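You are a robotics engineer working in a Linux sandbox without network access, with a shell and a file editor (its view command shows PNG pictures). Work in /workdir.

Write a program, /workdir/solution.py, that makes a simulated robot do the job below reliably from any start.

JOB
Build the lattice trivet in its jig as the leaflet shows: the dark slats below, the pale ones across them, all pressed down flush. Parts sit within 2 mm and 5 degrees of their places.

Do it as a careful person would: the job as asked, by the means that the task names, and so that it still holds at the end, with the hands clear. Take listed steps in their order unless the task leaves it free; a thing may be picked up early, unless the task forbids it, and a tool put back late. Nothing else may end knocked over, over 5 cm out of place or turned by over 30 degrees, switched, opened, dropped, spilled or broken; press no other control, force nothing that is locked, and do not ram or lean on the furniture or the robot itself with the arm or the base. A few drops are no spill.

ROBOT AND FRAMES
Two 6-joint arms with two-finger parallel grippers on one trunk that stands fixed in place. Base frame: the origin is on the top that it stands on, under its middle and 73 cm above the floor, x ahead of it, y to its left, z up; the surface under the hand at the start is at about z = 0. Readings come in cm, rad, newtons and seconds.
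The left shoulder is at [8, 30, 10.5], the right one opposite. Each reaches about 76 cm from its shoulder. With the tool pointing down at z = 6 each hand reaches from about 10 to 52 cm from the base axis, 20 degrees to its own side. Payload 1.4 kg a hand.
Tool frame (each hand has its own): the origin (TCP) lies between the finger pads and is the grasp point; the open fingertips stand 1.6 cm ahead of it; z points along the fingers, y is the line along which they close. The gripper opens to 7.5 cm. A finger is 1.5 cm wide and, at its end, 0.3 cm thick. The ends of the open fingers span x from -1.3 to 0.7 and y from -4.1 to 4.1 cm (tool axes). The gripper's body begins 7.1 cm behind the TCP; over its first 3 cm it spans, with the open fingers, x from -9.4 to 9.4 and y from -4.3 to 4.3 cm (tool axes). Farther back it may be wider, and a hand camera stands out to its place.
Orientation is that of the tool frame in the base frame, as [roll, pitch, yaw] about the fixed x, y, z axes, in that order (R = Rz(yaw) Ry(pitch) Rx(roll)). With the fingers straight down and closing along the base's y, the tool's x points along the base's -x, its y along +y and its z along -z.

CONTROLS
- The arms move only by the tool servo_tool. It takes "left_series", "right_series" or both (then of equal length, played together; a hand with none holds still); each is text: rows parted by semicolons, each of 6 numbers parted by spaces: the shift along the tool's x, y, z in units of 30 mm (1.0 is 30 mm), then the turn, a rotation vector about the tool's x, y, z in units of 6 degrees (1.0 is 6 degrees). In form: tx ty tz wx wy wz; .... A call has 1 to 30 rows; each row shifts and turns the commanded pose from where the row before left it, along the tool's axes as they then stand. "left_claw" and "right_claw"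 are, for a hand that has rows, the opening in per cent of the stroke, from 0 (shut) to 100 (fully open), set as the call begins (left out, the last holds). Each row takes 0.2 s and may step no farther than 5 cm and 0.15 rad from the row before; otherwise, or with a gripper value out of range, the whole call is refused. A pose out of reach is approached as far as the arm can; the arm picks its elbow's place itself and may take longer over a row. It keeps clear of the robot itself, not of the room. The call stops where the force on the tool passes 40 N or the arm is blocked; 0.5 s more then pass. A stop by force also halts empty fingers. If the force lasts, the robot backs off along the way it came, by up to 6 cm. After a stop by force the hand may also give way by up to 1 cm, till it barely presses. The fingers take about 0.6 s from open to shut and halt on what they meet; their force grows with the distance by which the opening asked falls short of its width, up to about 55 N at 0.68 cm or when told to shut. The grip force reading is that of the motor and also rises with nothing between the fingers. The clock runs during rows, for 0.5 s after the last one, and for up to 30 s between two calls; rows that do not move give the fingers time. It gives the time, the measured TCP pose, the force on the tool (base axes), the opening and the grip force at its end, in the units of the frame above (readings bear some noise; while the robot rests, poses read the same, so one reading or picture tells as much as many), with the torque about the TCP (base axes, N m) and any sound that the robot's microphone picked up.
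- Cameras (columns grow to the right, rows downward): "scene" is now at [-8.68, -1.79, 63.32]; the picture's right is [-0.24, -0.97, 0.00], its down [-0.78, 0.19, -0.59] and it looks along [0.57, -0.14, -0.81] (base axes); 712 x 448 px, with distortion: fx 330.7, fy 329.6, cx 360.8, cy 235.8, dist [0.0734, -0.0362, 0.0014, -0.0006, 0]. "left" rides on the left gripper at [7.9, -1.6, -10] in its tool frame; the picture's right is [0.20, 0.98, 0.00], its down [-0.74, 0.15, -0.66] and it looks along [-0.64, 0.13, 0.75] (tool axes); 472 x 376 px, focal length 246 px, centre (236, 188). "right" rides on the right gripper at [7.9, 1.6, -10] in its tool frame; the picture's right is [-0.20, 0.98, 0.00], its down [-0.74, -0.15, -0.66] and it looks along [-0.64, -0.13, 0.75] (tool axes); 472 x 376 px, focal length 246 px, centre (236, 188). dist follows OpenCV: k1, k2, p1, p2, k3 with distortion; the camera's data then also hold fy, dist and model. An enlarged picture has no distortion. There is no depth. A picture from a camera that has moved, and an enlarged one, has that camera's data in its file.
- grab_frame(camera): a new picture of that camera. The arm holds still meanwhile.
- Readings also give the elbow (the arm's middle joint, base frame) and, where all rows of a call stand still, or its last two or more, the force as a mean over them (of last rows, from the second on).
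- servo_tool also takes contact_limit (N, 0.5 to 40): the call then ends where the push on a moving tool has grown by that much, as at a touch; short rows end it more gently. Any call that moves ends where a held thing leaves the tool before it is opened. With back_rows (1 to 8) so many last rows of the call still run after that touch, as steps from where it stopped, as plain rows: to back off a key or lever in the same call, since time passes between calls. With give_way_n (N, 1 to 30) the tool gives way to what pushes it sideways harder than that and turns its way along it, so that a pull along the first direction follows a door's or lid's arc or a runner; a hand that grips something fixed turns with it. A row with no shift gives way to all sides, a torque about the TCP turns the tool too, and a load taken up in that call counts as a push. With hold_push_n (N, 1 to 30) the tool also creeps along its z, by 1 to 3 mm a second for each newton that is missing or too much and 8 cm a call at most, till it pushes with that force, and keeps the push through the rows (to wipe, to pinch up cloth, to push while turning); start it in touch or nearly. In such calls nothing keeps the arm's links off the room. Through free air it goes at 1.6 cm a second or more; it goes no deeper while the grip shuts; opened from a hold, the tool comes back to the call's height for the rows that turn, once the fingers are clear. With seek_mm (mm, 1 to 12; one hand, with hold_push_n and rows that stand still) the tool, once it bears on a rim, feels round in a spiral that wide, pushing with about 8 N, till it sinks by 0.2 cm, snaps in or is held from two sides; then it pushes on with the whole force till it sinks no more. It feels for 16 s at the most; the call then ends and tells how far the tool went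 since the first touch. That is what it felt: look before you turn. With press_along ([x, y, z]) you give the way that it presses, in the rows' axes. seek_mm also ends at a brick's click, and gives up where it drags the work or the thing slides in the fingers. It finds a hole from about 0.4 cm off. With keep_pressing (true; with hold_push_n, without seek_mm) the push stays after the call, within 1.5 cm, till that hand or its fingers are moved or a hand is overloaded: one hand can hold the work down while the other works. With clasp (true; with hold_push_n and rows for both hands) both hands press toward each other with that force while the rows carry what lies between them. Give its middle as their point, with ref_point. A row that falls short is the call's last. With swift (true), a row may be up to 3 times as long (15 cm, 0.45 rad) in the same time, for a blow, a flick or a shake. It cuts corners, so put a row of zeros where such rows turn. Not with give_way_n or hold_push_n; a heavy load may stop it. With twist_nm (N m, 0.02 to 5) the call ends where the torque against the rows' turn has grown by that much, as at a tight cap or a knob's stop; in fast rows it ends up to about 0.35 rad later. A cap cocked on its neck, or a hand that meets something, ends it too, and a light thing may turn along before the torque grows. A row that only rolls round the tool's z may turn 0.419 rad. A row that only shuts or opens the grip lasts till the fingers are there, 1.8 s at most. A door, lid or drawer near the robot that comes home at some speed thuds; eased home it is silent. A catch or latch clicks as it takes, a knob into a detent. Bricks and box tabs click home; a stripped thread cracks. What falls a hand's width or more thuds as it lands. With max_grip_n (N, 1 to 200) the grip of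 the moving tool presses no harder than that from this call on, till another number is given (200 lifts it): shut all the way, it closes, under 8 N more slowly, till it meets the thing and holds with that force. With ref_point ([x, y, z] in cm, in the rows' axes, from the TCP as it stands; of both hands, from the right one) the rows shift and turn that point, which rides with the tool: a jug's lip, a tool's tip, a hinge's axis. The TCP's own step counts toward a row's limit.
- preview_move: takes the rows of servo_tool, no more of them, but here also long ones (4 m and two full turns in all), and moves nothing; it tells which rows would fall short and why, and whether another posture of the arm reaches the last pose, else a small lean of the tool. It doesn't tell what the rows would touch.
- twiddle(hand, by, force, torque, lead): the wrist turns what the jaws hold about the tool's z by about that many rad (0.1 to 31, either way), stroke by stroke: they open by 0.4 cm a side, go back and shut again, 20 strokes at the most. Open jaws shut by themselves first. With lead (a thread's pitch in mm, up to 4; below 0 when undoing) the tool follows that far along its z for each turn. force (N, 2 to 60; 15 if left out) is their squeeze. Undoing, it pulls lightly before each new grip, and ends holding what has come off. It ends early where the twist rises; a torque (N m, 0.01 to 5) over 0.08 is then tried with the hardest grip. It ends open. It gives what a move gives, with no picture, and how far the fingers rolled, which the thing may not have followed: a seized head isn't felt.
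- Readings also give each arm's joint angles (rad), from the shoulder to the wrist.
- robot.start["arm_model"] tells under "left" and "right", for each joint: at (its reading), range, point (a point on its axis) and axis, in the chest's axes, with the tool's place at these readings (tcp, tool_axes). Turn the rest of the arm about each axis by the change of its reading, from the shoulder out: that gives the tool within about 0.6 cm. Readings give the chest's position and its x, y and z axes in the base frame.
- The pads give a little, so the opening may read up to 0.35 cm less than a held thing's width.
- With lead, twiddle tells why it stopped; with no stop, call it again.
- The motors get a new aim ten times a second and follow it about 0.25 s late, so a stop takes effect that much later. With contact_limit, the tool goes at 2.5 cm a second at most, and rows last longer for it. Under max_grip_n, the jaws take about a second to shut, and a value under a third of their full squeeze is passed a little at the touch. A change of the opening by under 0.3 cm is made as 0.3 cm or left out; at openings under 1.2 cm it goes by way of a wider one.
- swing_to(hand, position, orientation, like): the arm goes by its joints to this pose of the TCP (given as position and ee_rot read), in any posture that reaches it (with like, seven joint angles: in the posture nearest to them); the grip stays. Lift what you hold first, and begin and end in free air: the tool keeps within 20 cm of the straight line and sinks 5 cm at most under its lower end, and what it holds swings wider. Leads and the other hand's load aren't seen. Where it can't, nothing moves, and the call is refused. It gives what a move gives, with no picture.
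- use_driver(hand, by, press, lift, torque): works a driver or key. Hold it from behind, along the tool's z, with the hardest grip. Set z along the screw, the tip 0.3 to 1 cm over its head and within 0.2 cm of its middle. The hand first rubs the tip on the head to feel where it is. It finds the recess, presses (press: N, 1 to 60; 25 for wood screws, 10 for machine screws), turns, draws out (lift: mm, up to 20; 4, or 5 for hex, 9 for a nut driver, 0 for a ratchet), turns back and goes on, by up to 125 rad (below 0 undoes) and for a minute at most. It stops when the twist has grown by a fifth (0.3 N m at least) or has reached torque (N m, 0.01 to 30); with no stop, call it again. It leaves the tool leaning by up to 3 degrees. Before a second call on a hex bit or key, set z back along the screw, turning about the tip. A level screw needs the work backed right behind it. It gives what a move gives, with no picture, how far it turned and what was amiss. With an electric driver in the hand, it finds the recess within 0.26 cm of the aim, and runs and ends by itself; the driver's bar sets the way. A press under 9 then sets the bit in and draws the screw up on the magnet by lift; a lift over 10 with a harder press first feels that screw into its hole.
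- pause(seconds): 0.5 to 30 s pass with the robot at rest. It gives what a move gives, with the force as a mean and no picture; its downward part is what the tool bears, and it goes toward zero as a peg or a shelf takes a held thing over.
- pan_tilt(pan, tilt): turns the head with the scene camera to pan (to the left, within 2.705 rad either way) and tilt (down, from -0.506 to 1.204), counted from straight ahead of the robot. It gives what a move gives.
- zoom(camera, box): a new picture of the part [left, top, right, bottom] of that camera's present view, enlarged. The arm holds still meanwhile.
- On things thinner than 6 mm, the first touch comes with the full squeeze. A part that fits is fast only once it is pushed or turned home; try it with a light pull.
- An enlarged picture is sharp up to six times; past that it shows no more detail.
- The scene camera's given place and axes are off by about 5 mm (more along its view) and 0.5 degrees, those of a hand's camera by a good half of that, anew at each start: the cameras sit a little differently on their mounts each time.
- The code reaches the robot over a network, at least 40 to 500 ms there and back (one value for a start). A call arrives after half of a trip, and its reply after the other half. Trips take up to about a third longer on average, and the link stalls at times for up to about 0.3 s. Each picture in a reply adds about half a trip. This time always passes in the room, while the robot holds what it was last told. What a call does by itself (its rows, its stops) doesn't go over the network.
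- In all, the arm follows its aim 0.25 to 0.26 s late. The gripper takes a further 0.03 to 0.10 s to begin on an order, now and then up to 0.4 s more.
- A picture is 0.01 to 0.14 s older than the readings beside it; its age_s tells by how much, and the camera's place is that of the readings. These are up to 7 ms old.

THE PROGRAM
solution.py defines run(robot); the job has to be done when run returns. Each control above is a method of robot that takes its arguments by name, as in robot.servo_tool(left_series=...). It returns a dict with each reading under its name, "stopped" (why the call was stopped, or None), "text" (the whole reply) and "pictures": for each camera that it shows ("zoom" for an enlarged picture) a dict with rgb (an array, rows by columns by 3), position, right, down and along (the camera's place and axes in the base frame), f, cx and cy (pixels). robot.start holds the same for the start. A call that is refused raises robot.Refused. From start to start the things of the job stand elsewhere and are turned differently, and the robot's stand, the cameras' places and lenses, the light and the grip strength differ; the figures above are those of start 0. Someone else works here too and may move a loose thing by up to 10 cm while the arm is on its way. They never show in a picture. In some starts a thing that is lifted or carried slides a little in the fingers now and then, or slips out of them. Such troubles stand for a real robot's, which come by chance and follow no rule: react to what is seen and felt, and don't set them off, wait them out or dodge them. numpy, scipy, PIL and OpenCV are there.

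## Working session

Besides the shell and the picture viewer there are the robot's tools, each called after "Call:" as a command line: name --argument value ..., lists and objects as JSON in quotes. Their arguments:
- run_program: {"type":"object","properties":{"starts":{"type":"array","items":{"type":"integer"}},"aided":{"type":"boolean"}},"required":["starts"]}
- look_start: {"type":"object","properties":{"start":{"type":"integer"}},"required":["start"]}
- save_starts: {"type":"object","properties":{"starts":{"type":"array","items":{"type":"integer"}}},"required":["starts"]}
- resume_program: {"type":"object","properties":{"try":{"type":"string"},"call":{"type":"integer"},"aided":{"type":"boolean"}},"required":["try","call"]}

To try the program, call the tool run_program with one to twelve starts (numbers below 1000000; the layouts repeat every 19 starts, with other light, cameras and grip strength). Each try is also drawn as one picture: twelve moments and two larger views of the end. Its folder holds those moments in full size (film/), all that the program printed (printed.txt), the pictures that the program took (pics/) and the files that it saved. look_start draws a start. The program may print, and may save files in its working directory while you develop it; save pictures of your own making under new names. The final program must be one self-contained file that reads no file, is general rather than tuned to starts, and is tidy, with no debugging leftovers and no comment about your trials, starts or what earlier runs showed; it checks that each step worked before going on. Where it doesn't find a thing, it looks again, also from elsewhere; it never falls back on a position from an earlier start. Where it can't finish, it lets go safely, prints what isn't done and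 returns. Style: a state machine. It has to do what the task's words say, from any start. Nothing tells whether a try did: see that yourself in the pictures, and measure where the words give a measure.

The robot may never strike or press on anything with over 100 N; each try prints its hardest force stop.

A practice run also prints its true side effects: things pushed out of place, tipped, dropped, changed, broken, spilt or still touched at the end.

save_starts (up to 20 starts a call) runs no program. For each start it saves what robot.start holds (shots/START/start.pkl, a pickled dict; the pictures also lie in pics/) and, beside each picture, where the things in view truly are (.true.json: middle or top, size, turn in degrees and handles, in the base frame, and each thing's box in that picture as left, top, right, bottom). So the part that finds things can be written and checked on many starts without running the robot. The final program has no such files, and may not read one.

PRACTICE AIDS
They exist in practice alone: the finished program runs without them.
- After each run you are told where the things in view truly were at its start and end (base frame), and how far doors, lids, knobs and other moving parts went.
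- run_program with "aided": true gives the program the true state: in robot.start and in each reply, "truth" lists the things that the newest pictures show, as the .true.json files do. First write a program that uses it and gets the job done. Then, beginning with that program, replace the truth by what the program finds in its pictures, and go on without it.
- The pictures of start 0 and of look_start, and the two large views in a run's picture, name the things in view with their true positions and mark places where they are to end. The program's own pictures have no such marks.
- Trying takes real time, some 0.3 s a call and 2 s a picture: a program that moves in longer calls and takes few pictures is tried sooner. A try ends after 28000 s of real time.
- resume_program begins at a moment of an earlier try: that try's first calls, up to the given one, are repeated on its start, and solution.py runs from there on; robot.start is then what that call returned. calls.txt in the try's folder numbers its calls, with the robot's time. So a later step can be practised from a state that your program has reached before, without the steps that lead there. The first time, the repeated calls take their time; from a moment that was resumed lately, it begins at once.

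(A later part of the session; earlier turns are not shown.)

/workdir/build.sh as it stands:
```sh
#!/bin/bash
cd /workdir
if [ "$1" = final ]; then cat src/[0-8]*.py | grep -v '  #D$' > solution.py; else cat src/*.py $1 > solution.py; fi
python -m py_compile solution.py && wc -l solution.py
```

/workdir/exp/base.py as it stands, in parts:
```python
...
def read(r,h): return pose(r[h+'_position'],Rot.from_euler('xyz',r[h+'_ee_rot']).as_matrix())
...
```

```bash
cd /workdir && ./build.sh final && awk 'length>120' solution.py; grep -n "dbg\|Rec(" solution.py; wc -l solution.py; python3 -c "import ast;ast.parse(open('solution.py').read())"; cat tmp/meas27.py | head -40
```

```text
1791 solution.py
1791 solution.py
import numpy as np
D={122:[(40,2,-90),(38,2,90),(42,2,-90),(46,2,-90),(34,2,90),(39.9,6,-180),(40,2,-180),(39.9,-2,0),(40,-6,0),(39.9,10,-180)],
123:[(34.2,5.6,-80),(36.1,6,100),(32.2,5.3,-80),(40.1,6.7,-80),(28.3,4.5,-80),(33.5,9.6,10),(34.9,1.7,10),(34.2,5.6,10),(35.5,-2.3,10),(32.8,13.5,-170)],
124:[(32.3,1.9,-113),(34.1,1.1,-113),(30.4,2.6,-113),(26.8,4.2,-113),(37.8,-.4,67),(33.8,5.6,-23),(32.3,1.9,-23),(30.7,-1.8,-23),(29.2,-5.5,-23),(35.4,9.3,157)],
125:[(41.9,-3.7,100),(39.9,-4.1,-80),(43.8,-3.4,-80),(36,-4.8,-80),(47.8,-2.6,-80),(42.6,-7.7,11),(41.9,-3.7,11),(41.1,.2,11),(40.4,4.1,-170),(43.3,-11.6,10)],
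126:[(38.1,-.8,180),(38.1,1.2,0),(38.1,-2.8,0),(38.1,5.2,0),(38.1,-6.8,180),(42.1,-.8,90),(34.1,-.8,90),(38.1,-.8,90),(30.1,-.8,90),(46.1,-.8,90)],
127:[(35.3,7.2,-84),(37.2,7.5,96),(33.3,7,96),(29.3,6.5,-84),(41.2,7.9,-84),(34.8,11.2,7),(35.7,3.2,7),(35.3,7.2,7),(34.4,15.2,7),(36.1,-.7,7)],
128:[(40,-3,-90),(38,-3,-90),(42,-3,-90),(46,-3,-90),(34,-3,90),(40,1,180),(39.9,-3,0),(39.9,-7,180),(40,4.9,0),(40,-11.1,0)],
129:[(37.6,10.8,-5),(37.4,8.8,175),(37.7,12.8,-5),(38.1,16.8,175),(37,4.8,-5),(37.5,10.8,85),(41.5,10.4,85),(33.6,11.2,85),(29.6,11.5,85),(45.5,10.1,-95)],
130:[(31.6,-5.8,-15),(32.1,-3.9,165),(31,-7.7,-15),(30,-11.6,-15),(33.1,0,165),(35.4,-6.8,75),(31.5,-5.8,-105),(27.7,-4.8,75),(23.8,-3.8,75),(39.3,-7.9,-105)],
131:[(40,12,-90),(42,12,90),(38,12,-90),(34,12,90),(46,12,90),(40,16,-180),(40,12,0),(40,8,0),(40,20,-180),(40,4,-180)],
132:[(31.1,12.2,-116),(32.9,11.3,-116),(29.3,13.1,-116),(25.7,14.8,64),(36.4,9.5,64),(31.1,12.2,-26),(29.3,8.6,154),(32.8,15.8,-26),(34.6,19.3,-26),(27.5,5,-26)],
133:[(42.2,-8.3,83),(44.2,-8.5,83),(40.2,-8,83),(36.2,-7.6,-97),(48.1,-9.1,83),(42.7,-4.3,-7),(42.2,-8.3,-7),(41.7,-12.3,-7),(41.2,-16.2,-7),(43.2,-.3,173)]}
exec(open('/workdir/tmp/meas.py').read().split('(39.9,-11.1,0)]}\n')[1])
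```

```bash
cd /workdir && diff tmp/solution_027.py solution.py; ls runs | tail -12
```

```text
653a654,659
> def held_spread(T, tool, depth, pitch):
>     """The spread for fitting a slat that may have slid and turned between the pads, but stays parallel to them."""
>     axes = abs(T[:3, :3].T @ tool[:3, :3])
>     return np.r_[axes @ [0.5, 0.05, depth], axes @ [0.01, pitch, 0.008]]
> 
> 
655c661
<     """Fits the slat in a hand: it may have slid and turned between the pads, but stays parallel to them."""
---
>     """Fits the slat in a hand; it is taken to sit as before unless the picture clearly shows otherwise."""
657,659c663
<     axes = abs(T[:3, :3].T @ tool[:3, :3])
<     firm = np.r_[axes @ [0.5, 0.05, 0.05], axes @ [0.01, 0.004, 0.008]]
<     free = np.r_[axes @ [0.5, 0.05, 0.6], axes @ [0.01, 0.08, 0.008]]
---
>     firm, free = held_spread(T, tool, 0.05, 0.004), held_spread(T, tool, 0.6, 0.08)
915a920,928
>     def enlarge(self, view, pixels):
>         """An enlargement of the part of the present view that holds these pixels."""
>         box = np.clip([pixels.min(0) - 25, pixels.max(0) + 25], 0, view.hidden.shape[::-1]).astype(int)
>         close = View(self.robot.zoom(camera=self.name, box=box.ravel().tolist())['pictures']['zoom'], view.camera)
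>         scale = close.focal / view.focal
>         warp = np.c_[np.eye(2) * scale, close.centre - scale * view.centre]
>         close.hidden = cv2.warpAffine(view.hidden, warp, close.hidden.shape[::-1], flags=cv2.INTER_NEAREST)
>         return close
> 
1294c1307
< SEATING_AIMS = ((0.06, 0), (0.18, 0), (-0.12, 0), (0.06, 0.13), (0.06, -0.13), (0.35, 0), (-0.3, 0))
---
> SEATING_AIMS = ((0.03, 0), (0.16, 0), (-0.12, 0), (0.03, 0.13), (0.03, -0.13), (0.35, 0), (-0.3, 0))
1403a1417,1424
>     def regard_closely(self, arm, view, slat):
>         """Refits the slat in the hand on an enlargement, which also shows a slight tilt; returns its pose."""
>         close = arm.enlarge(view, view.outline(*slat).pixels)
>         fit = close.refine(*slat, held_spread(slat.pose, arm.tool, 0.3, 0.03), radii=(4, 3, 2, 1.5, 1.5, 1, 1))
>         if fit.quality > GOOD_HELD:
>             arm.load = Thing(slat.shape, inv(arm.tool) @ fit.pose)
>         return Thing(slat.shape, arm.tool @ arm.load.pose)
> 
1660c1681
<         def look(reach):
---
>         def look(reach, closely=False):
1661a1683,1684
>             if closely:
>                 slat = self.regard_closely(arm, view, slat)
1673c1696
<             jig, _ = look(0.8)
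---
>             jig, _ = look(0.8, closely=True)
029_start130
029_start140
029_start148
029_start170
030_start110
030_start113
030_start129
030_start134
030_start148
030_start167
030_start170
030_start186
```

Call:
run_program --starts '[200,201,202,203,204,205,206,207,208,209,210,211]'

```text
start 200: the program ran to its end; ended at 682 s after 386 calls; force stops 0; side effects: none; picture: runs/031_start200/film.png
truly, at the start (base frame, cm): trivet jig middle [32.3, 1.9, 2.0], turned -113.0 degrees; long walnut slat middle [37.5, 35.5, 2.0], turned -2.0 degrees; long walnut slat middle [38.5, 23.8, 2.0], turned 0.0 degrees; short walnut slat middle [39.5, 29.5, 2.0], turned 2.0 degrees; short walnut slat middle [41.0, 44.5, 2.0], turned 177.0 degrees; long maple slat middle [40.3, -18.9, 2.0], turned 2.0 degrees; long maple slat middle [39.5, -28.5, 2.0], turned 1.0 degrees; long maple slat middle [35.0, -41.9, 1.9], turned -88.0 degrees; short maple slat middle [43.4, -23.6, 2.0], turned -14.0 degrees; short maple slat middle [42.3, -39.0, 2.0], turned 44.0 degrees; dark slat board middle [39.5, 32.5, 0.5], turned -90.0 degrees; pale slat board middle [39.5, -28.5, 0.5], turned -90.0 degrees; orange featherboard middle [38.4, 61.0, 0.7], turned 1.0 degrees; trivet leaflet middle [66.3, 3.6, 13.3], turned -90.0 degrees; new featherboard middle [38.4, 70.5, 0.7], turned -4.0 degrees
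truly, at the end (base frame, cm): trivet jig middle [32.3, 1.9, 2.0], turned -113.0 degrees; long walnut slat middle [30.4, 2.7, 4.5], turned -113.0 degrees; long walnut slat middle [34.1, 1.1, 4.5], turned -113.0 degrees; short walnut slat middle [26.8, 4.2, 4.5], turned -113.0 degrees; short walnut slat middle [37.8, -0.4, 4.5], turned 67.0 degrees; long maple slat middle [33.8, 5.6, 4.5], turned -23.0 degrees; long maple slat middle [32.3, 1.9, 4.5], turned -23.0 degrees; long maple slat middle [30.7, -1.8, 4.5], turned -23.0 degrees; short maple slat middle [29.2, -5.5, 4.5], turned -23.0 degrees; short maple slat middle [35.4, 9.3, 4.5], turned 157.0 degrees; orange featherboard middle [38.4, 61.0, 0.7], turned 1.0 degrees; new featherboard middle [38.4, 70.5, 0.7], turned -4.0 degrees
The trivet is built.

start 201: the program ran to its end; ended at 603 s after 339 calls; force stops 0; side effects: none; picture: runs/031_start201/film.png
truly, at the start (base frame, cm): trivet jig middle [41.9, -3.7, 2.0], turned 100.0 degrees; long walnut slat middle [32.5, 26.6, 2.0], turned 0.0 degrees; long walnut slat middle [39.2, 17.7, 2.0], turned 2.0 degrees; short walnut slat middle [40.0, 23.4, 2.0], turned 4.0 degrees; short walnut slat middle [48.1, 34.5, 2.0], turned -6.0 degrees; long maple slat middle [37.9, -23.9, 2.0], turned 0.0 degrees; long maple slat middle [36.7, -33.4, 2.0], turned -1.0 degrees; long maple slat middle [35.7, -38.2, 2.0], turned -2.0 degrees; short maple slat middle [46.5, -27.8, 2.0], turned -178.0 degrees; short maple slat middle [40.0, -42.1, 2.0], turned -11.0 degrees; dark slat board middle [39.9, 26.4, 0.5], turned -88.0 degrees; pale slat board middle [36.7, -33.4, 0.5], turned -92.0 degrees; orange featherboard middle [38.4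, 56.0, 0.7], turned 1.0 degrees; new featherboard middle [38.4, 65.5, 0.7], turned -4.0 degrees; trivet leaflet middle [67.2, -2.4, 13.3], turned -90.0 degrees
truly, at the end (base frame, cm): trivet jig middle [41.9, -3.7, 2.0], turned 100.0 degrees; long walnut slat middle [39.9, -4.1, 4.5], turned -80.0 degrees; long walnut slat middle [43.8, -3.4, 4.5], turned -80.0 degrees; short walnut slat middle [36.0, -4.8, 4.5], turned -80.0 degrees; short walnut slat middle [47.8, -2.6, 4.5], turned -80.0 degrees; long maple slat middle [41.1, 0.2, 4.5], turned 11.0 degrees; long maple slat middle [41.9, -3.8, 4.5], turned 11.0 degrees; long maple slat middle [42.6, -7.7, 4.5], turned 11.0 degrees; short maple slat middle [40.4, 4.1, 4.5], turned -170.0 degrees; short maple slat middle [43.3, -11.7, 4.5], turned 10.0 degrees; orange featherboard middle [38.4, 56.0, 0.7], turned 1.0 degrees; new featherboard middle [38.4, 65.5, 0.7], turned -4.0 degrees
Setback: the long pale slat is not where it was.
The trivet is built.

start 202: the program ran to its end; ended at 613 s after 362 calls; force stops 0; side effects: none; picture: runs/031_start202/film.png
truly, at the start (base frame, cm): trivet jig middle [38.1, -0.8, 2.0], turned 180.0 degrees; long walnut slat middle [36.7, 33.2, 2.0], turned -9.0 degrees; long walnut slat middle [36.3, 21.4, 2.0], turned -7.0 degrees; short walnut slat middle [38.0, 27.0, 2.0], turned -5.0 degrees; short walnut slat middle [37.3, 40.2, 2.0], turned -170.0 degrees; long maple slat middle [36.3, -19.7, 2.0], turned 0.0 degrees; long maple slat middle [34.0, -41.2, 2.0], turned 3.0 degrees; long maple slat middle [34.1, -34.0, 2.0], turned -2.0 degrees; short maple slat middle [33.7, -24.4, 2.0], turned -3.0 degrees; short maple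 slat middle [37.7, -28.4, 2.0], turned 2.0 degrees; dark slat board middle [38.4, 29.9, 0.5], turned -97.0 degrees; pale slat board middle [35.1, -29.2, 0.5], turned -92.0 degrees; orange featherboard middle [38.4, 61.0, 0.7], turned 1.0 degrees; trivet leaflet middle [66.8, 2.9, 13.3], turned -91.0 degrees; new featherboard middle [38.4, 70.5, 0.7], turned -4.0 degrees
truly, at the end (base frame, cm): trivet jig middle [38.1, -0.8, 2.0], turned 180.0 degrees; long walnut slat middle [38.1, -2.8, 4.5], turned 0.0 degrees; long walnut slat middle [38.1, 1.2, 4.5], turned 0.0 degrees; short walnut slat middle [38.1, 5.2, 4.5], turned 0.0 degrees; short walnut slat middle [38.0, -6.8, 4.5], turned 180.0 degrees; long maple slat middle [42.0, -0.8, 4.5], turned 90.0 degrees; long maple slat middle [34.0, -0.8, 4.5], turned 90.0 degrees; long maple slat middle [38.1, -0.8, 4.5], turned 90.0 degrees; short maple slat middle [30.0, -0.8, 4.5], turned 90.0 degrees; short maple slat middle [46.0, -0.9, 4.5], turned 90.0 degrees; orange featherboard middle [38.4, 61.0, 0.7], turned 1.0 degrees; new featherboard middle [38.4, 70.5, 0.7], turned -4.0 degrees
Setback: the long dark slat is not where it was.
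The trivet is built.

start 203: the program ran to its end; ended at 688 s after 389 calls; force stops 0; side effects: none; picture: runs/031_start203/film.png
truly, at the start (base frame, cm): trivet jig middle [35.3, 7.2, 2.0], turned -84.0 degrees; long walnut slat middle [36.2, 47.0, 2.0], turned -170.0 degrees; long walnut slat middle [37.6, 33.3, 2.0], turned 177.0 degrees; short walnut slat middle [36.3, 37.3, 2.0], turned 4.0 degrees; short walnut slat middle [39.4, 25.3, 0.6], turned -180.0 degrees; long maple slat middle [38.3, -14.4, 2.0], turned 2.0 degrees; long maple slat middle [38.1, -20.7, 2.0], turned -20.0 degrees; long maple slat middle [32.5, -31.0, 2.0], turned 1.0 degrees; short maple slat middle [48.1, -9.5, 0.6], turned -177.0 degrees; short maple slat middle [44.4, -34.6, 2.0], turned -8.0 degrees; pale slat board middle [37.6, -24.0, 0.5], turned -90.0 degrees; dark slat board middle [36.2, 40.3, 0.5], turned -88.0 degrees; trivet leaflet middle [67.0, 5.6, 13.3], turned -87.0 degrees; orange featherboard middle [38.4, 66.0, 0.7], turned 1.0 degrees
truly, at the end (base frame, cm): trivet jig middle [35.3, 7.2, 2.0], turned -84.0 degrees; long walnut slat middle [37.3, 7.4, 4.5], turned 96.0 degrees; long walnut slat middle [33.3, 7.0, 4.5], turned 96.0 degrees; short walnut slat middle [29.3, 6.5, 4.5], turned -84.0 degrees; short walnut slat middle [41.2, 7.8, 4.5], turned -84.0 degrees; long maple slat middle [34.9, 11.1, 4.5], turned 6.0 degrees; long maple slat middle [35.7, 3.2, 4.5], turned 6.0 degrees; long maple slat middle [35.3, 7.2, 4.5], turned 6.0 degrees; short maple slat middle [34.4, 15.1, 4.5], turned 6.0 degrees; short maple slat middle [36.2, -0.8, 4.5], turned 6.0 degrees; orange featherboard middle [38.4, 66.0,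 0.7], turned 1.0 degrees; new featherboard middle [38.4, 75.5, 0.7], turned -4.0 degrees; dark slat board middle [36.2, 40.3, 0.5], turned -88.0 degrees
The trivet is built.

start 204: the program ran to its end; ended at 562 s after 339 calls; force stops 0; side effects: none; picture: runs/031_start204/film.png
truly, at the start (base frame, cm): trivet jig middle [40.0, -3.0, 2.0], turned -90.0 degrees; long walnut slat middle [36.8, 30.6, 2.0], turned -1.0 degrees; long walnut slat middle [38.1, 18.9, 2.0], turned 1.0 degrees; short walnut slat middle [38.9, 24.7, 2.0], turned 3.0 degrees; short walnut slat middle [33.1, 38.2, 2.0], turned -137.0 degrees; long maple slat middle [34.8, -19.8, 1.7], turned -177.0 degrees; long maple slat middle [36.0, -34.2, 2.0], turned -10.0 degrees; long maple slat middle [34.5, -42.5, 2.0], turned 172.0 degrees; short maple slat middle [48.4, -25.0, 2.0], turned 27.0 degrees; short maple slat middle [32.5, -45.5, 2.0], turned -14.0 degrees; dark slat board middle [38.9, 27.7, 0.5], turned -89.0 degrees; pale slat board middle [36.0, -34.2, 0.5], turned -101.0 degrees; orange featherboard middle [38.4, 56.0, 0.7], turned 1.0 degrees; trivet leaflet middle [67.3, -3.9, 13.3], turned -90.0 degrees; new featherboard middle [38.4, 65.5, 0.7], turned -4.0 degrees
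truly, at the end (base frame, cm): trivet jig middle [40.0, -3.0, 2.0], turned -90.0 degrees; long walnut slat middle [38.0, -3.0, 4.5], turned -90.0 degrees; long walnut slat middle [42.0, -3.1, 4.5], turned -90.0 degrees; short walnut slat middle [46.0, -3.0, 4.5], turned -90.0 degrees; short walnut slat middle [34.0, -3.0, 4.5], turned 90.0 degrees; long maple slat middle [40.0, -7.0, 4.5], turned -180.0 degrees; long maple slat middle [40.0, -3.0, 4.5], turned 0.0 degrees; long maple slat middle [40.0, 0.9, 4.5], turned -180.0 degrees; short maple slat middle [40.0, 4.9, 4.5], turned 0.0 degrees; short maple slat middle [40.0, -11.1, 4.5], turned 0.0 degrees; orange featherboard middle [38.4, 56.0, 0.7], turned 1.0 degrees; new featherboard middle [38.4, 65.5, 0.7], turned -4.0 degrees; pale slat board middle [36.0, -34.2, 0.5], turned -101.0 degrees
Setback: the long dark slat does not sit flush.
The trivet is built.

start 205: the program ran to its end; ended at 815 s after 456 calls; force stops 0; side effects: trivet pale0 is still touched; picture: runs/031_start205/film.png
truly, at the start (base frame, cm): trivet jig middle [37.6, 10.8, 2.0], turned -5.0 degrees; long walnut slat middle [36.4, 50.8, 1.9], turned 146.0 degrees; long walnut slat middle [30.7, 26.4, 2.0], turned 9.0 degrees; short walnut slat middle [28.8, 36.6, 2.0], turned 176.0 degrees; short walnut slat middle [43.7, 34.0, 2.0], turned -8.0 degrees; long maple slat middle [39.0, -9.9, 1.8], turned -150.0 degrees; long maple slat middle [34.5, -23.5, 2.0], turned 1.0 degrees; long maple slat middle [33.7, -28.3, 2.0], turned 0.0 degrees; short maple slat middle [32.9, -18.7, 2.0], turned -1.0 degrees; short maple slat middle [38.1, -36.6, 1.9], turned 82.0 degrees; dark slat board middle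 [35.1, 37.5, 0.5], turned -88.0 degrees; pale slat board middle [34.5, -23.5, 0.5], turned -90.0 degrees; trivet leaflet middle [62.7, 8.1, 13.3], turned -90.0 degrees; orange featherboard middle [33.4, 66.0, 0.7], turned 1.0 degrees
truly, at the end (base frame, cm): trivet jig middle [37.6, 10.8, 2.0], turned -5.0 degrees; long walnut slat middle [37.4, 8.8, 4.5], turned 175.0 degrees; long walnut slat middle [37.7, 12.8, 4.5], turned -5.0 degrees; short walnut slat middle [38.1, 16.8, 4.5], turned 175.0 degrees; short walnut slat middle [37.0, 4.8, 4.5], turned -5.0 degrees; long maple slat middle [2.9, 61.6, 14.2], turned -82.0 degrees; long maple slat middle [34.5, -23.5, 2.0], turned 1.0 degrees; long maple slat middle [33.7, -28.3, 2.0], turned 0.0 degrees; short maple slat middle [32.9, -18.7, 2.0], turned -1.0 degrees; short maple slat middle [38.1, -36.6, 1.9], turned 82.0 degrees; orange featherboard middle [33.4, 66.0, 0.7], turned 1.0 degrees; new featherboard middle [33.4, 75.5, 0.7], turned -4.0 degrees; dark slat board middle [35.1, 37.5, 0.5], turned -88.0 degrees
Setback: the fingers did not get down beside the long pale slat.
Setback: the long pale slat does not go into its slot.
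Setback: there is no room to put the long pale slat down.
Setback: there is no room to put the long pale slat down.
Setback: there is no room to put the long pale slat down.
Setback: there is no room to put the long pale slat down.
Setback: there is no room to put the long pale slat down.
Setback: there is no room to put the long pale slat down.
Setback: there is no room to put the long pale slat down.
Setback: there is no room to put the long pale slat down.
Setback: there is no room to put the long pale slat down.
Setback: there is no room to put the long pale slat down.
Setback: there is no room to put the long pale slat down.
Setback: there is no room to put the long pale slat down.
Setback: there is no room to put the long pale slat down.
Setback: there is no room to put the long pale slat down.
Setback: there is no room to put the long pale slat down.
Setback: there is no room to put the long pale slat down.
Setback: there is no room to put the long pale slat down.
Setback: there is no room to put the long pale slat down.
Setback: there is no room to put the long pale slat down.
Setback: there is no room to put the long pale slat down.
Setback: there is no room to put the long pale slat down.
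Setback: a long dark slat does not sit in its place.
Setback: there is no room to put the long pale slat down.
Setback: there is no room to put the long pale slat down.
Setback: there is no room to put the long pale slat down.
Setback: there is no room to put the long pale slat down.
Setback: there is no room to put the long pale slat down.
Setback: there is no room to put the long pale slat down.
Setback: there is no room to put the long pale slat down.
Setback: there is no room to put the long pale slat down.
Not done, still to be set: long pale slat, long pale slat, long pale slat, short pale slat, short pale slat

start 206: the program ran to its end; ended at 700 s after 366 calls; force stops 0; side effects: none; picture: runs/031_start206/film.png
truly, at the start (base frame, cm): trivet jig middle [31.6, -5.8, 2.0], turned -15.0 degrees; long walnut slat middle [44.1, 21.9, 2.0], turned 176.0 degrees; long walnut slat middle [33.9, 13.5, 0.6], turned 172.0 degrees; short walnut slat middle [46.6, 35.8, 2.0], turned -27.0 degrees; short walnut slat middle [44.9, 29.1, 2.0], turned 177.0 degrees; long maple slat middle [39.1, -24.2, 2.0], turned 1.0 degrees; long maple slat middle [33.7, -33.9, 2.0], turned -178.0 degrees; long maple slat middle [37.1, -38.5, 2.0], turned -1.0 degrees; short maple slat middle [39.8, -29.3, 2.0], turned 17.0 degrees; short maple slat middle [44.6, -43.5, 2.0], turned -157.0 degrees; dark slat board middle [38.5, 28.9, 0.5], turned -89.0 degrees; pale slat board middle [38.1, -33.8, 0.5], turned -91.0 degrees; orange featherboard middle [38.4, 56.0, 0.7], turned 1.0 degrees; trivet leaflet middle [66.6, -11.0, 13.3], turned -93.0 degrees; new featherboard middle [38.4, 65.5, 0.7], turned -4.0 degrees
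truly, at the end (base frame, cm): trivet jig middle [31.6, -5.8, 2.0], turned -15.0 degrees; long walnut slat middle [32.1, -3.8, 4.5], turned 165.0 degrees; long walnut slat middle [31.0, -7.7, 4.5], turned 165.0 degrees; short walnut slat middle [30.0, -11.6, 4.5], turned -15.0 degrees; short walnut slat middle [33.1, 0.0, 4.5], turned 165.0 degrees; long maple slat middle [27.7, -4.7, 4.5], turned 75.0 degrees; long maple slat middle [35.4, -6.8, 4.5], turned -105.0 degrees; long maple slat middle [31.5, -5.8, 4.5], turned 75.0 degrees; short maple slat middle [23.8, -3.7, 4.5], turned 75.0 degrees; short maple slat middle [39.3, -7.8, 4.5], turned -105.0 degrees; orange featherboard middle [38.4, 56.0, 0.7], turned 1.0 degrees; new featherboard middle [38.4, 65.5, 0.7], turned -4.0 degrees
Setback: the right arm was stopped (stopped in row 6 (right hand): the held thing left the tool; the commanded pose is now the measured one).
The trivet is built.

start 207: the program ran to its end; ended at 718 s after 366 calls; force stops 0; side effects: none; picture: runs/031_start207/film.png
truly, at the start (base frame, cm): trivet jig middle [40.0, 12.0, 2.0], turned -90.0 degrees; long walnut slat middle [48.0, 55.1, 2.0], turned -123.0 degrees; long walnut slat middle [44.8, 32.7, 2.0], turned -3.0 degrees; short walnut slat middle [37.7, 41.7, 2.0], turned 178.0 degrees; long maple slat middle [34.3, -5.1, 0.6], turned 176.0 degrees; long maple slat middle [47.2, -18.4, 2.0], turned 1.0 degrees; long maple slat middle [39.6, -24.7, 2.0], turned 3.0 degrees; short maple slat middle [38.3, -15.2, 2.0], turned 2.0 degrees; short maple slat middle [41.4, -27.5, 2.0], turned 180.0 degrees; pale slat board middle [40.1, -19.9, 0.5], turned -87.0 degrees; dark slat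 board middle [39.5, 42.5, 0.5], turned -90.0 degrees; trivet leaflet middle [68.0, 10.2, 13.3], turned -90.0 degrees; orange featherboard middle [38.4, 71.0, 0.7], turned 1.0 degrees
truly, at the end (base frame, cm): trivet jig middle [40.0, 12.0, 2.0], turned -90.0 degrees; long walnut slat middle [42.0, 12.0, 4.5], turned 90.0 degrees; long walnut slat middle [38.0, 12.0, 4.5], turned -90.0 degrees; short walnut slat middle [34.0, 12.0, 4.5], turned 90.0 degrees; short walnut slat middle [46.0, 12.0, 4.5], turned 90.0 degrees; long maple slat middle [39.9, 16.0, 4.5], turned 0.0 degrees; long maple slat middle [40.0, 12.0, 4.5], turned 0.0 degrees; long maple slat middle [40.0, 8.0, 4.5], turned 0.0 degrees; short maple slat middle [40.0, 20.0, 4.5], turned -180.0 degrees; short maple slat middle [40.0, 4.0, 4.5], turned -180.0 degrees; orange featherboard middle [38.4, 71.0, 0.7], turned 1.0 degrees; new featherboard middle [38.4, 80.5, 0.7], turned -4.0 degrees
The trivet is built.

start 208: the program ran to its end; ended at 774 s after 352 calls; force stops 0; side effects: none; picture: runs/031_start208/film.png
truly, at the start (base frame, cm): trivet jig middle [31.1, 12.2, 2.0], turned -116.0 degrees; long walnut slat middle [27.5, 45.5, 2.0], turned -2.0 degrees; long walnut slat middle [28.5, 33.8, 2.0], turned 0.0 degrees; short walnut slat middle [36.7, 39.2, 2.0], turned 165.0 degrees; short walnut slat middle [33.5, 54.7, 2.0], turned -171.0 degrees; long maple slat middle [30.3, -8.9, 2.0], turned 2.0 degrees; long maple slat middle [25.4, -13.3, 2.0], turned -172.0 degrees; long maple slat middle [22.2, -22.9, 2.0], turned 174.0 degrees; short maple slat middle [38.7, -22.7, 2.0], turned 18.0 degrees; short maple slat middle [27.1, -28.1,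 2.0], turned -2.0 degrees; pale slat board middle [29.5, -18.5, 0.5], turned -90.0 degrees; dark slat board middle [29.5, 42.5, 0.5], turned -90.0 degrees; trivet leaflet middle [57.5, 12.0, 13.3], turned -90.0 degrees; orange featherboard middle [28.4, 71.0, 0.7], turned 1.0 degrees
truly, at the end (base frame, cm): trivet jig middle [31.1, 12.2, 2.0], turned -116.0 degrees; long walnut slat middle [32.8, 11.3, 4.5], turned -116.0 degrees; long walnut slat middle [29.3, 13.1, 4.5], turned -116.0 degrees; short walnut slat middle [25.7, 14.9, 4.5], turned 64.0 degrees; short walnut slat middle [36.4, 9.5, 4.5], turned 64.0 degrees; long maple slat middle [31.0, 12.2, 4.5], turned -26.0 degrees; long maple slat middle [29.3, 8.6, 4.5], turned 154.0 degrees; long maple slat middle [32.8, 15.8, 4.5], turned -26.0 degrees; short maple slat middle [34.6, 19.3, 4.5], turned -26.0 degrees; short maple slat middle [27.5, 5.0, 4.5], turned -26.0 degrees; orange featherboard middle [28.4, 71.0, 0.7], turned 1.0 degrees; dark slat board middle [29.5, 42.5, 0.5], turned -90.0 degrees
The trivet is built.

start 209: the program ran to its end; ended at 672 s after 366 calls; force stops 0; side effects: none; picture: runs/031_start209/film.png
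truly, at the start (base frame, cm): trivet jig middle [42.2, -8.3, 2.0], turned 83.0 degrees; long walnut slat middle [36.0, 27.0, 2.0], turned -9.0 degrees; long walnut slat middle [37.2, 13.4, 2.0], turned 168.0 degrees; short walnut slat middle [38.5, 21.3, 2.0], turned -23.0 degrees; short walnut slat middle [44.1, 33.9, 2.0], turned 144.0 degrees; long maple slat middle [33.2, -22.8, 1.1], turned 173.0 degrees; long maple slat middle [40.1, -38.6, 2.0], turned 1.0 degrees; long maple slat middle [47.1, -44.2, 2.0], turned 0.0 degrees; short maple slat middle [38.5, -33.8, 2.0], turned -1.0 degrees; short maple slat middle [42.0, -52.2, 1.8], turned -152.0 degrees; dark slat board middle [37.6, 23.8, 0.5], turned -97.0 degrees; pale slat board middle [40.1, -38.6, 0.5], turned -90.0 degrees; orange featherboard middle [38.4, 51.0, 0.7], turned 1.0 degrees; new featherboard middle [38.4, 60.5, 0.7], turned -4.0 degrees; trivet leaflet middle [67.3, -7.4, 13.3], turned -90.0 degrees; black star knob middle [28.5, 70.5, 1.4], turned 90.0 degrees
truly, at the end (base frame, cm): trivet jig middle [42.2, -8.3, 2.0], turned 83.0 degrees; long walnut slat middle [44.1, -8.6, 4.5], turned 83.0 degrees; long walnut slat middle [40.2, -8.1, 4.5], turned 83.0 degrees; short walnut slat middle [48.1, -9.1, 4.5], turned -97.0 degrees; short walnut slat middle [36.2, -7.6, 4.5], turned 83.0 degrees; long maple slat middle [42.7, -4.4, 4.5], turned -7.0 degrees; long maple slat middle [42.2, -8.4, 4.5], turned -7.0 degrees; long maple slat middle [41.7, -12.3, 4.5], turned -7.0 degrees; short maple slat middle [41.2, -16.3, 4.5], turned -7.0 degrees; short maple slat middle [43.2, -0.4, 4.5], turned 173.0 degrees; black star knob middle [28.5, 70.5, 1.4], turned 90.0 degrees;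 new featherboard middle [38.4, 60.5, 0.7], turned -4.0 degrees; orange featherboard middle [38.4, 51.0, 0.7], turned 1.0 degrees
Setback: the long dark slat is not seen in its slot.
The trivet is built.

start 210: the program ran to its end; ended at 775 s after 454 calls; force stops 0; side effects: none; picture: runs/031_start210/film.png
truly, at the start (base frame, cm): trivet jig middle [35.0, 2.0, 2.0], turned -90.0 degrees; long walnut slat middle [44.1, 34.5, 2.0], turned -85.0 degrees; long walnut slat middle [26.9, 17.0, 0.6], turned 1.0 degrees; short walnut slat middle [31.3, 29.7, 2.0], turned -11.0 degrees; short walnut slat middle [26.9, 41.4, 2.0], turned 131.0 degrees; long maple slat middle [39.1, -15.7, 2.0], turned -164.0 degrees; long maple slat middle [33.0, -26.6, 2.0], turned -2.0 degrees; long maple slat middle [31.9, -31.3, 2.0], turned -3.0 degrees; short maple slat middle [31.6, -21.7, 2.0], turned -4.0 degrees; short maple slat middle [30.4, -40.2, 0.6], turned 176.0 degrees; dark slat board middle [33.2, 33.2, 0.5], turned -80.0 degrees; pale slat board middle [33.0, -26.6, 0.5], turned -93.0 degrees; orange featherboard middle [33.4, 61.0, 0.7], turned 1.0 degrees; trivet leaflet middle [62.5, 2.0, 13.3], turned -90.0 degrees; new featherboard middle [33.4, 70.5, 0.7], turned -4.0 degrees
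truly, at the end (base frame, cm): trivet jig middle [35.0, 2.0, 2.0], turned -90.0 degrees; long walnut slat middle [33.0, 2.0, 4.5], turned 90.0 degrees; long walnut slat middle [37.0, 2.0, 4.5], turned -90.0 degrees; short walnut slat middle [29.0, 2.0, 4.5], turned -90.0 degrees; short walnut slat middle [41.0, 2.0, 4.5], turned 90.0 degrees; long maple slat middle [35.0, 6.0, 4.5], turned -180.0 degrees; long maple slat middle [35.0, -2.0, 4.5], turned 0.0 degrees; long maple slat middle [35.0, 2.0, 4.5], turned 0.0 degrees; short maple slat middle [35.0, -6.0, 4.5], turned 0.0 degrees; short maple slat middle [34.9, 10.0, 4.5], turned 0.0 degrees; orange featherboard middle [33.4, 61.0, 0.7], turned 1.0 degrees; new featherboard middle [33.4, 70.5, 0.7], turned -4.0 degrees; dark slat board middle [33.2, 33.2, 0.5], turned -80.0 degrees
Setback: a short dark slat does not sit in its place.
The trivet is built.

start 211: the program ran to its end; ended at 780 s after 400 calls; force stops 0; side effects: none; picture: runs/031_start211/film.png
truly, at the start (base frame, cm): trivet jig middle [35.5, 11.3, 2.0], turned -76.0 degrees; long walnut slat middle [40.6, 46.8, 2.0], turned 11.0 degrees; long walnut slat middle [37.2, 33.7, 2.0], turned -7.0 degrees; short walnut slat middle [39.2, 37.0, 2.0], turned 166.0 degrees; short walnut slat middle [36.2, 56.9, 0.6], turned -6.0 degrees; long maple slat middle [40.3, -9.5, 2.0], turned 0.0 degrees; long maple slat middle [39.1, -19.1, 2.0], turned -1.0 degrees; long maple slat middle [38.2, -23.9, 2.0], turned -2.0 degrees; short maple slat middle [37.7, -14.2, 2.0], turned -3.0 degrees; short maple slat middle [36.7, -32.1, 1.9], turned -140.0 degrees; pale slat board middle [39.1, -19.1, 0.5], turned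 -92.0 degrees; dark slat board middle [39.2, 42.2, 0.5], turned -97.0 degrees; trivet leaflet middle [67.5, 12.0, 13.3], turned -90.0 degrees; orange featherboard middle [38.4, 71.0, 0.7], turned 1.0 degrees
truly, at the end (base frame, cm): trivet jig middle [35.5, 11.3, 2.0], turned -76.0 degrees; long walnut slat middle [37.4, 11.8, 4.5], turned -76.0 degrees; long walnut slat middle [33.5, 10.8, 4.5], turned -76.0 degrees; short walnut slat middle [29.6, 9.8, 4.5], turned 104.0 degrees; short walnut slat middle [41.3, 12.7, 4.5], turned -76.0 degrees; long maple slat middle [34.5, 15.2, 4.5], turned 14.0 degrees; long maple slat middle [36.4, 7.4, 4.5], turned 14.0 degrees; long maple slat middle [35.5, 11.3, 4.5], turned 14.0 degrees; short maple slat middle [37.4, 3.5, 4.5], turned 14.0 degrees; short maple slat middle [33.5, 19.1, 4.5], turned 14.0 degrees; orange featherboard middle [38.4, 71.0, 0.7], turned 1.0 degrees; new featherboard middle [38.4, 80.5, 0.7], turned -4.0 degrees; dark slat board middle [39.2, 42.2, 0.5], turned -97.0 degrees
Setback: the short dark slat is not where it was.
The trivet is built.
```

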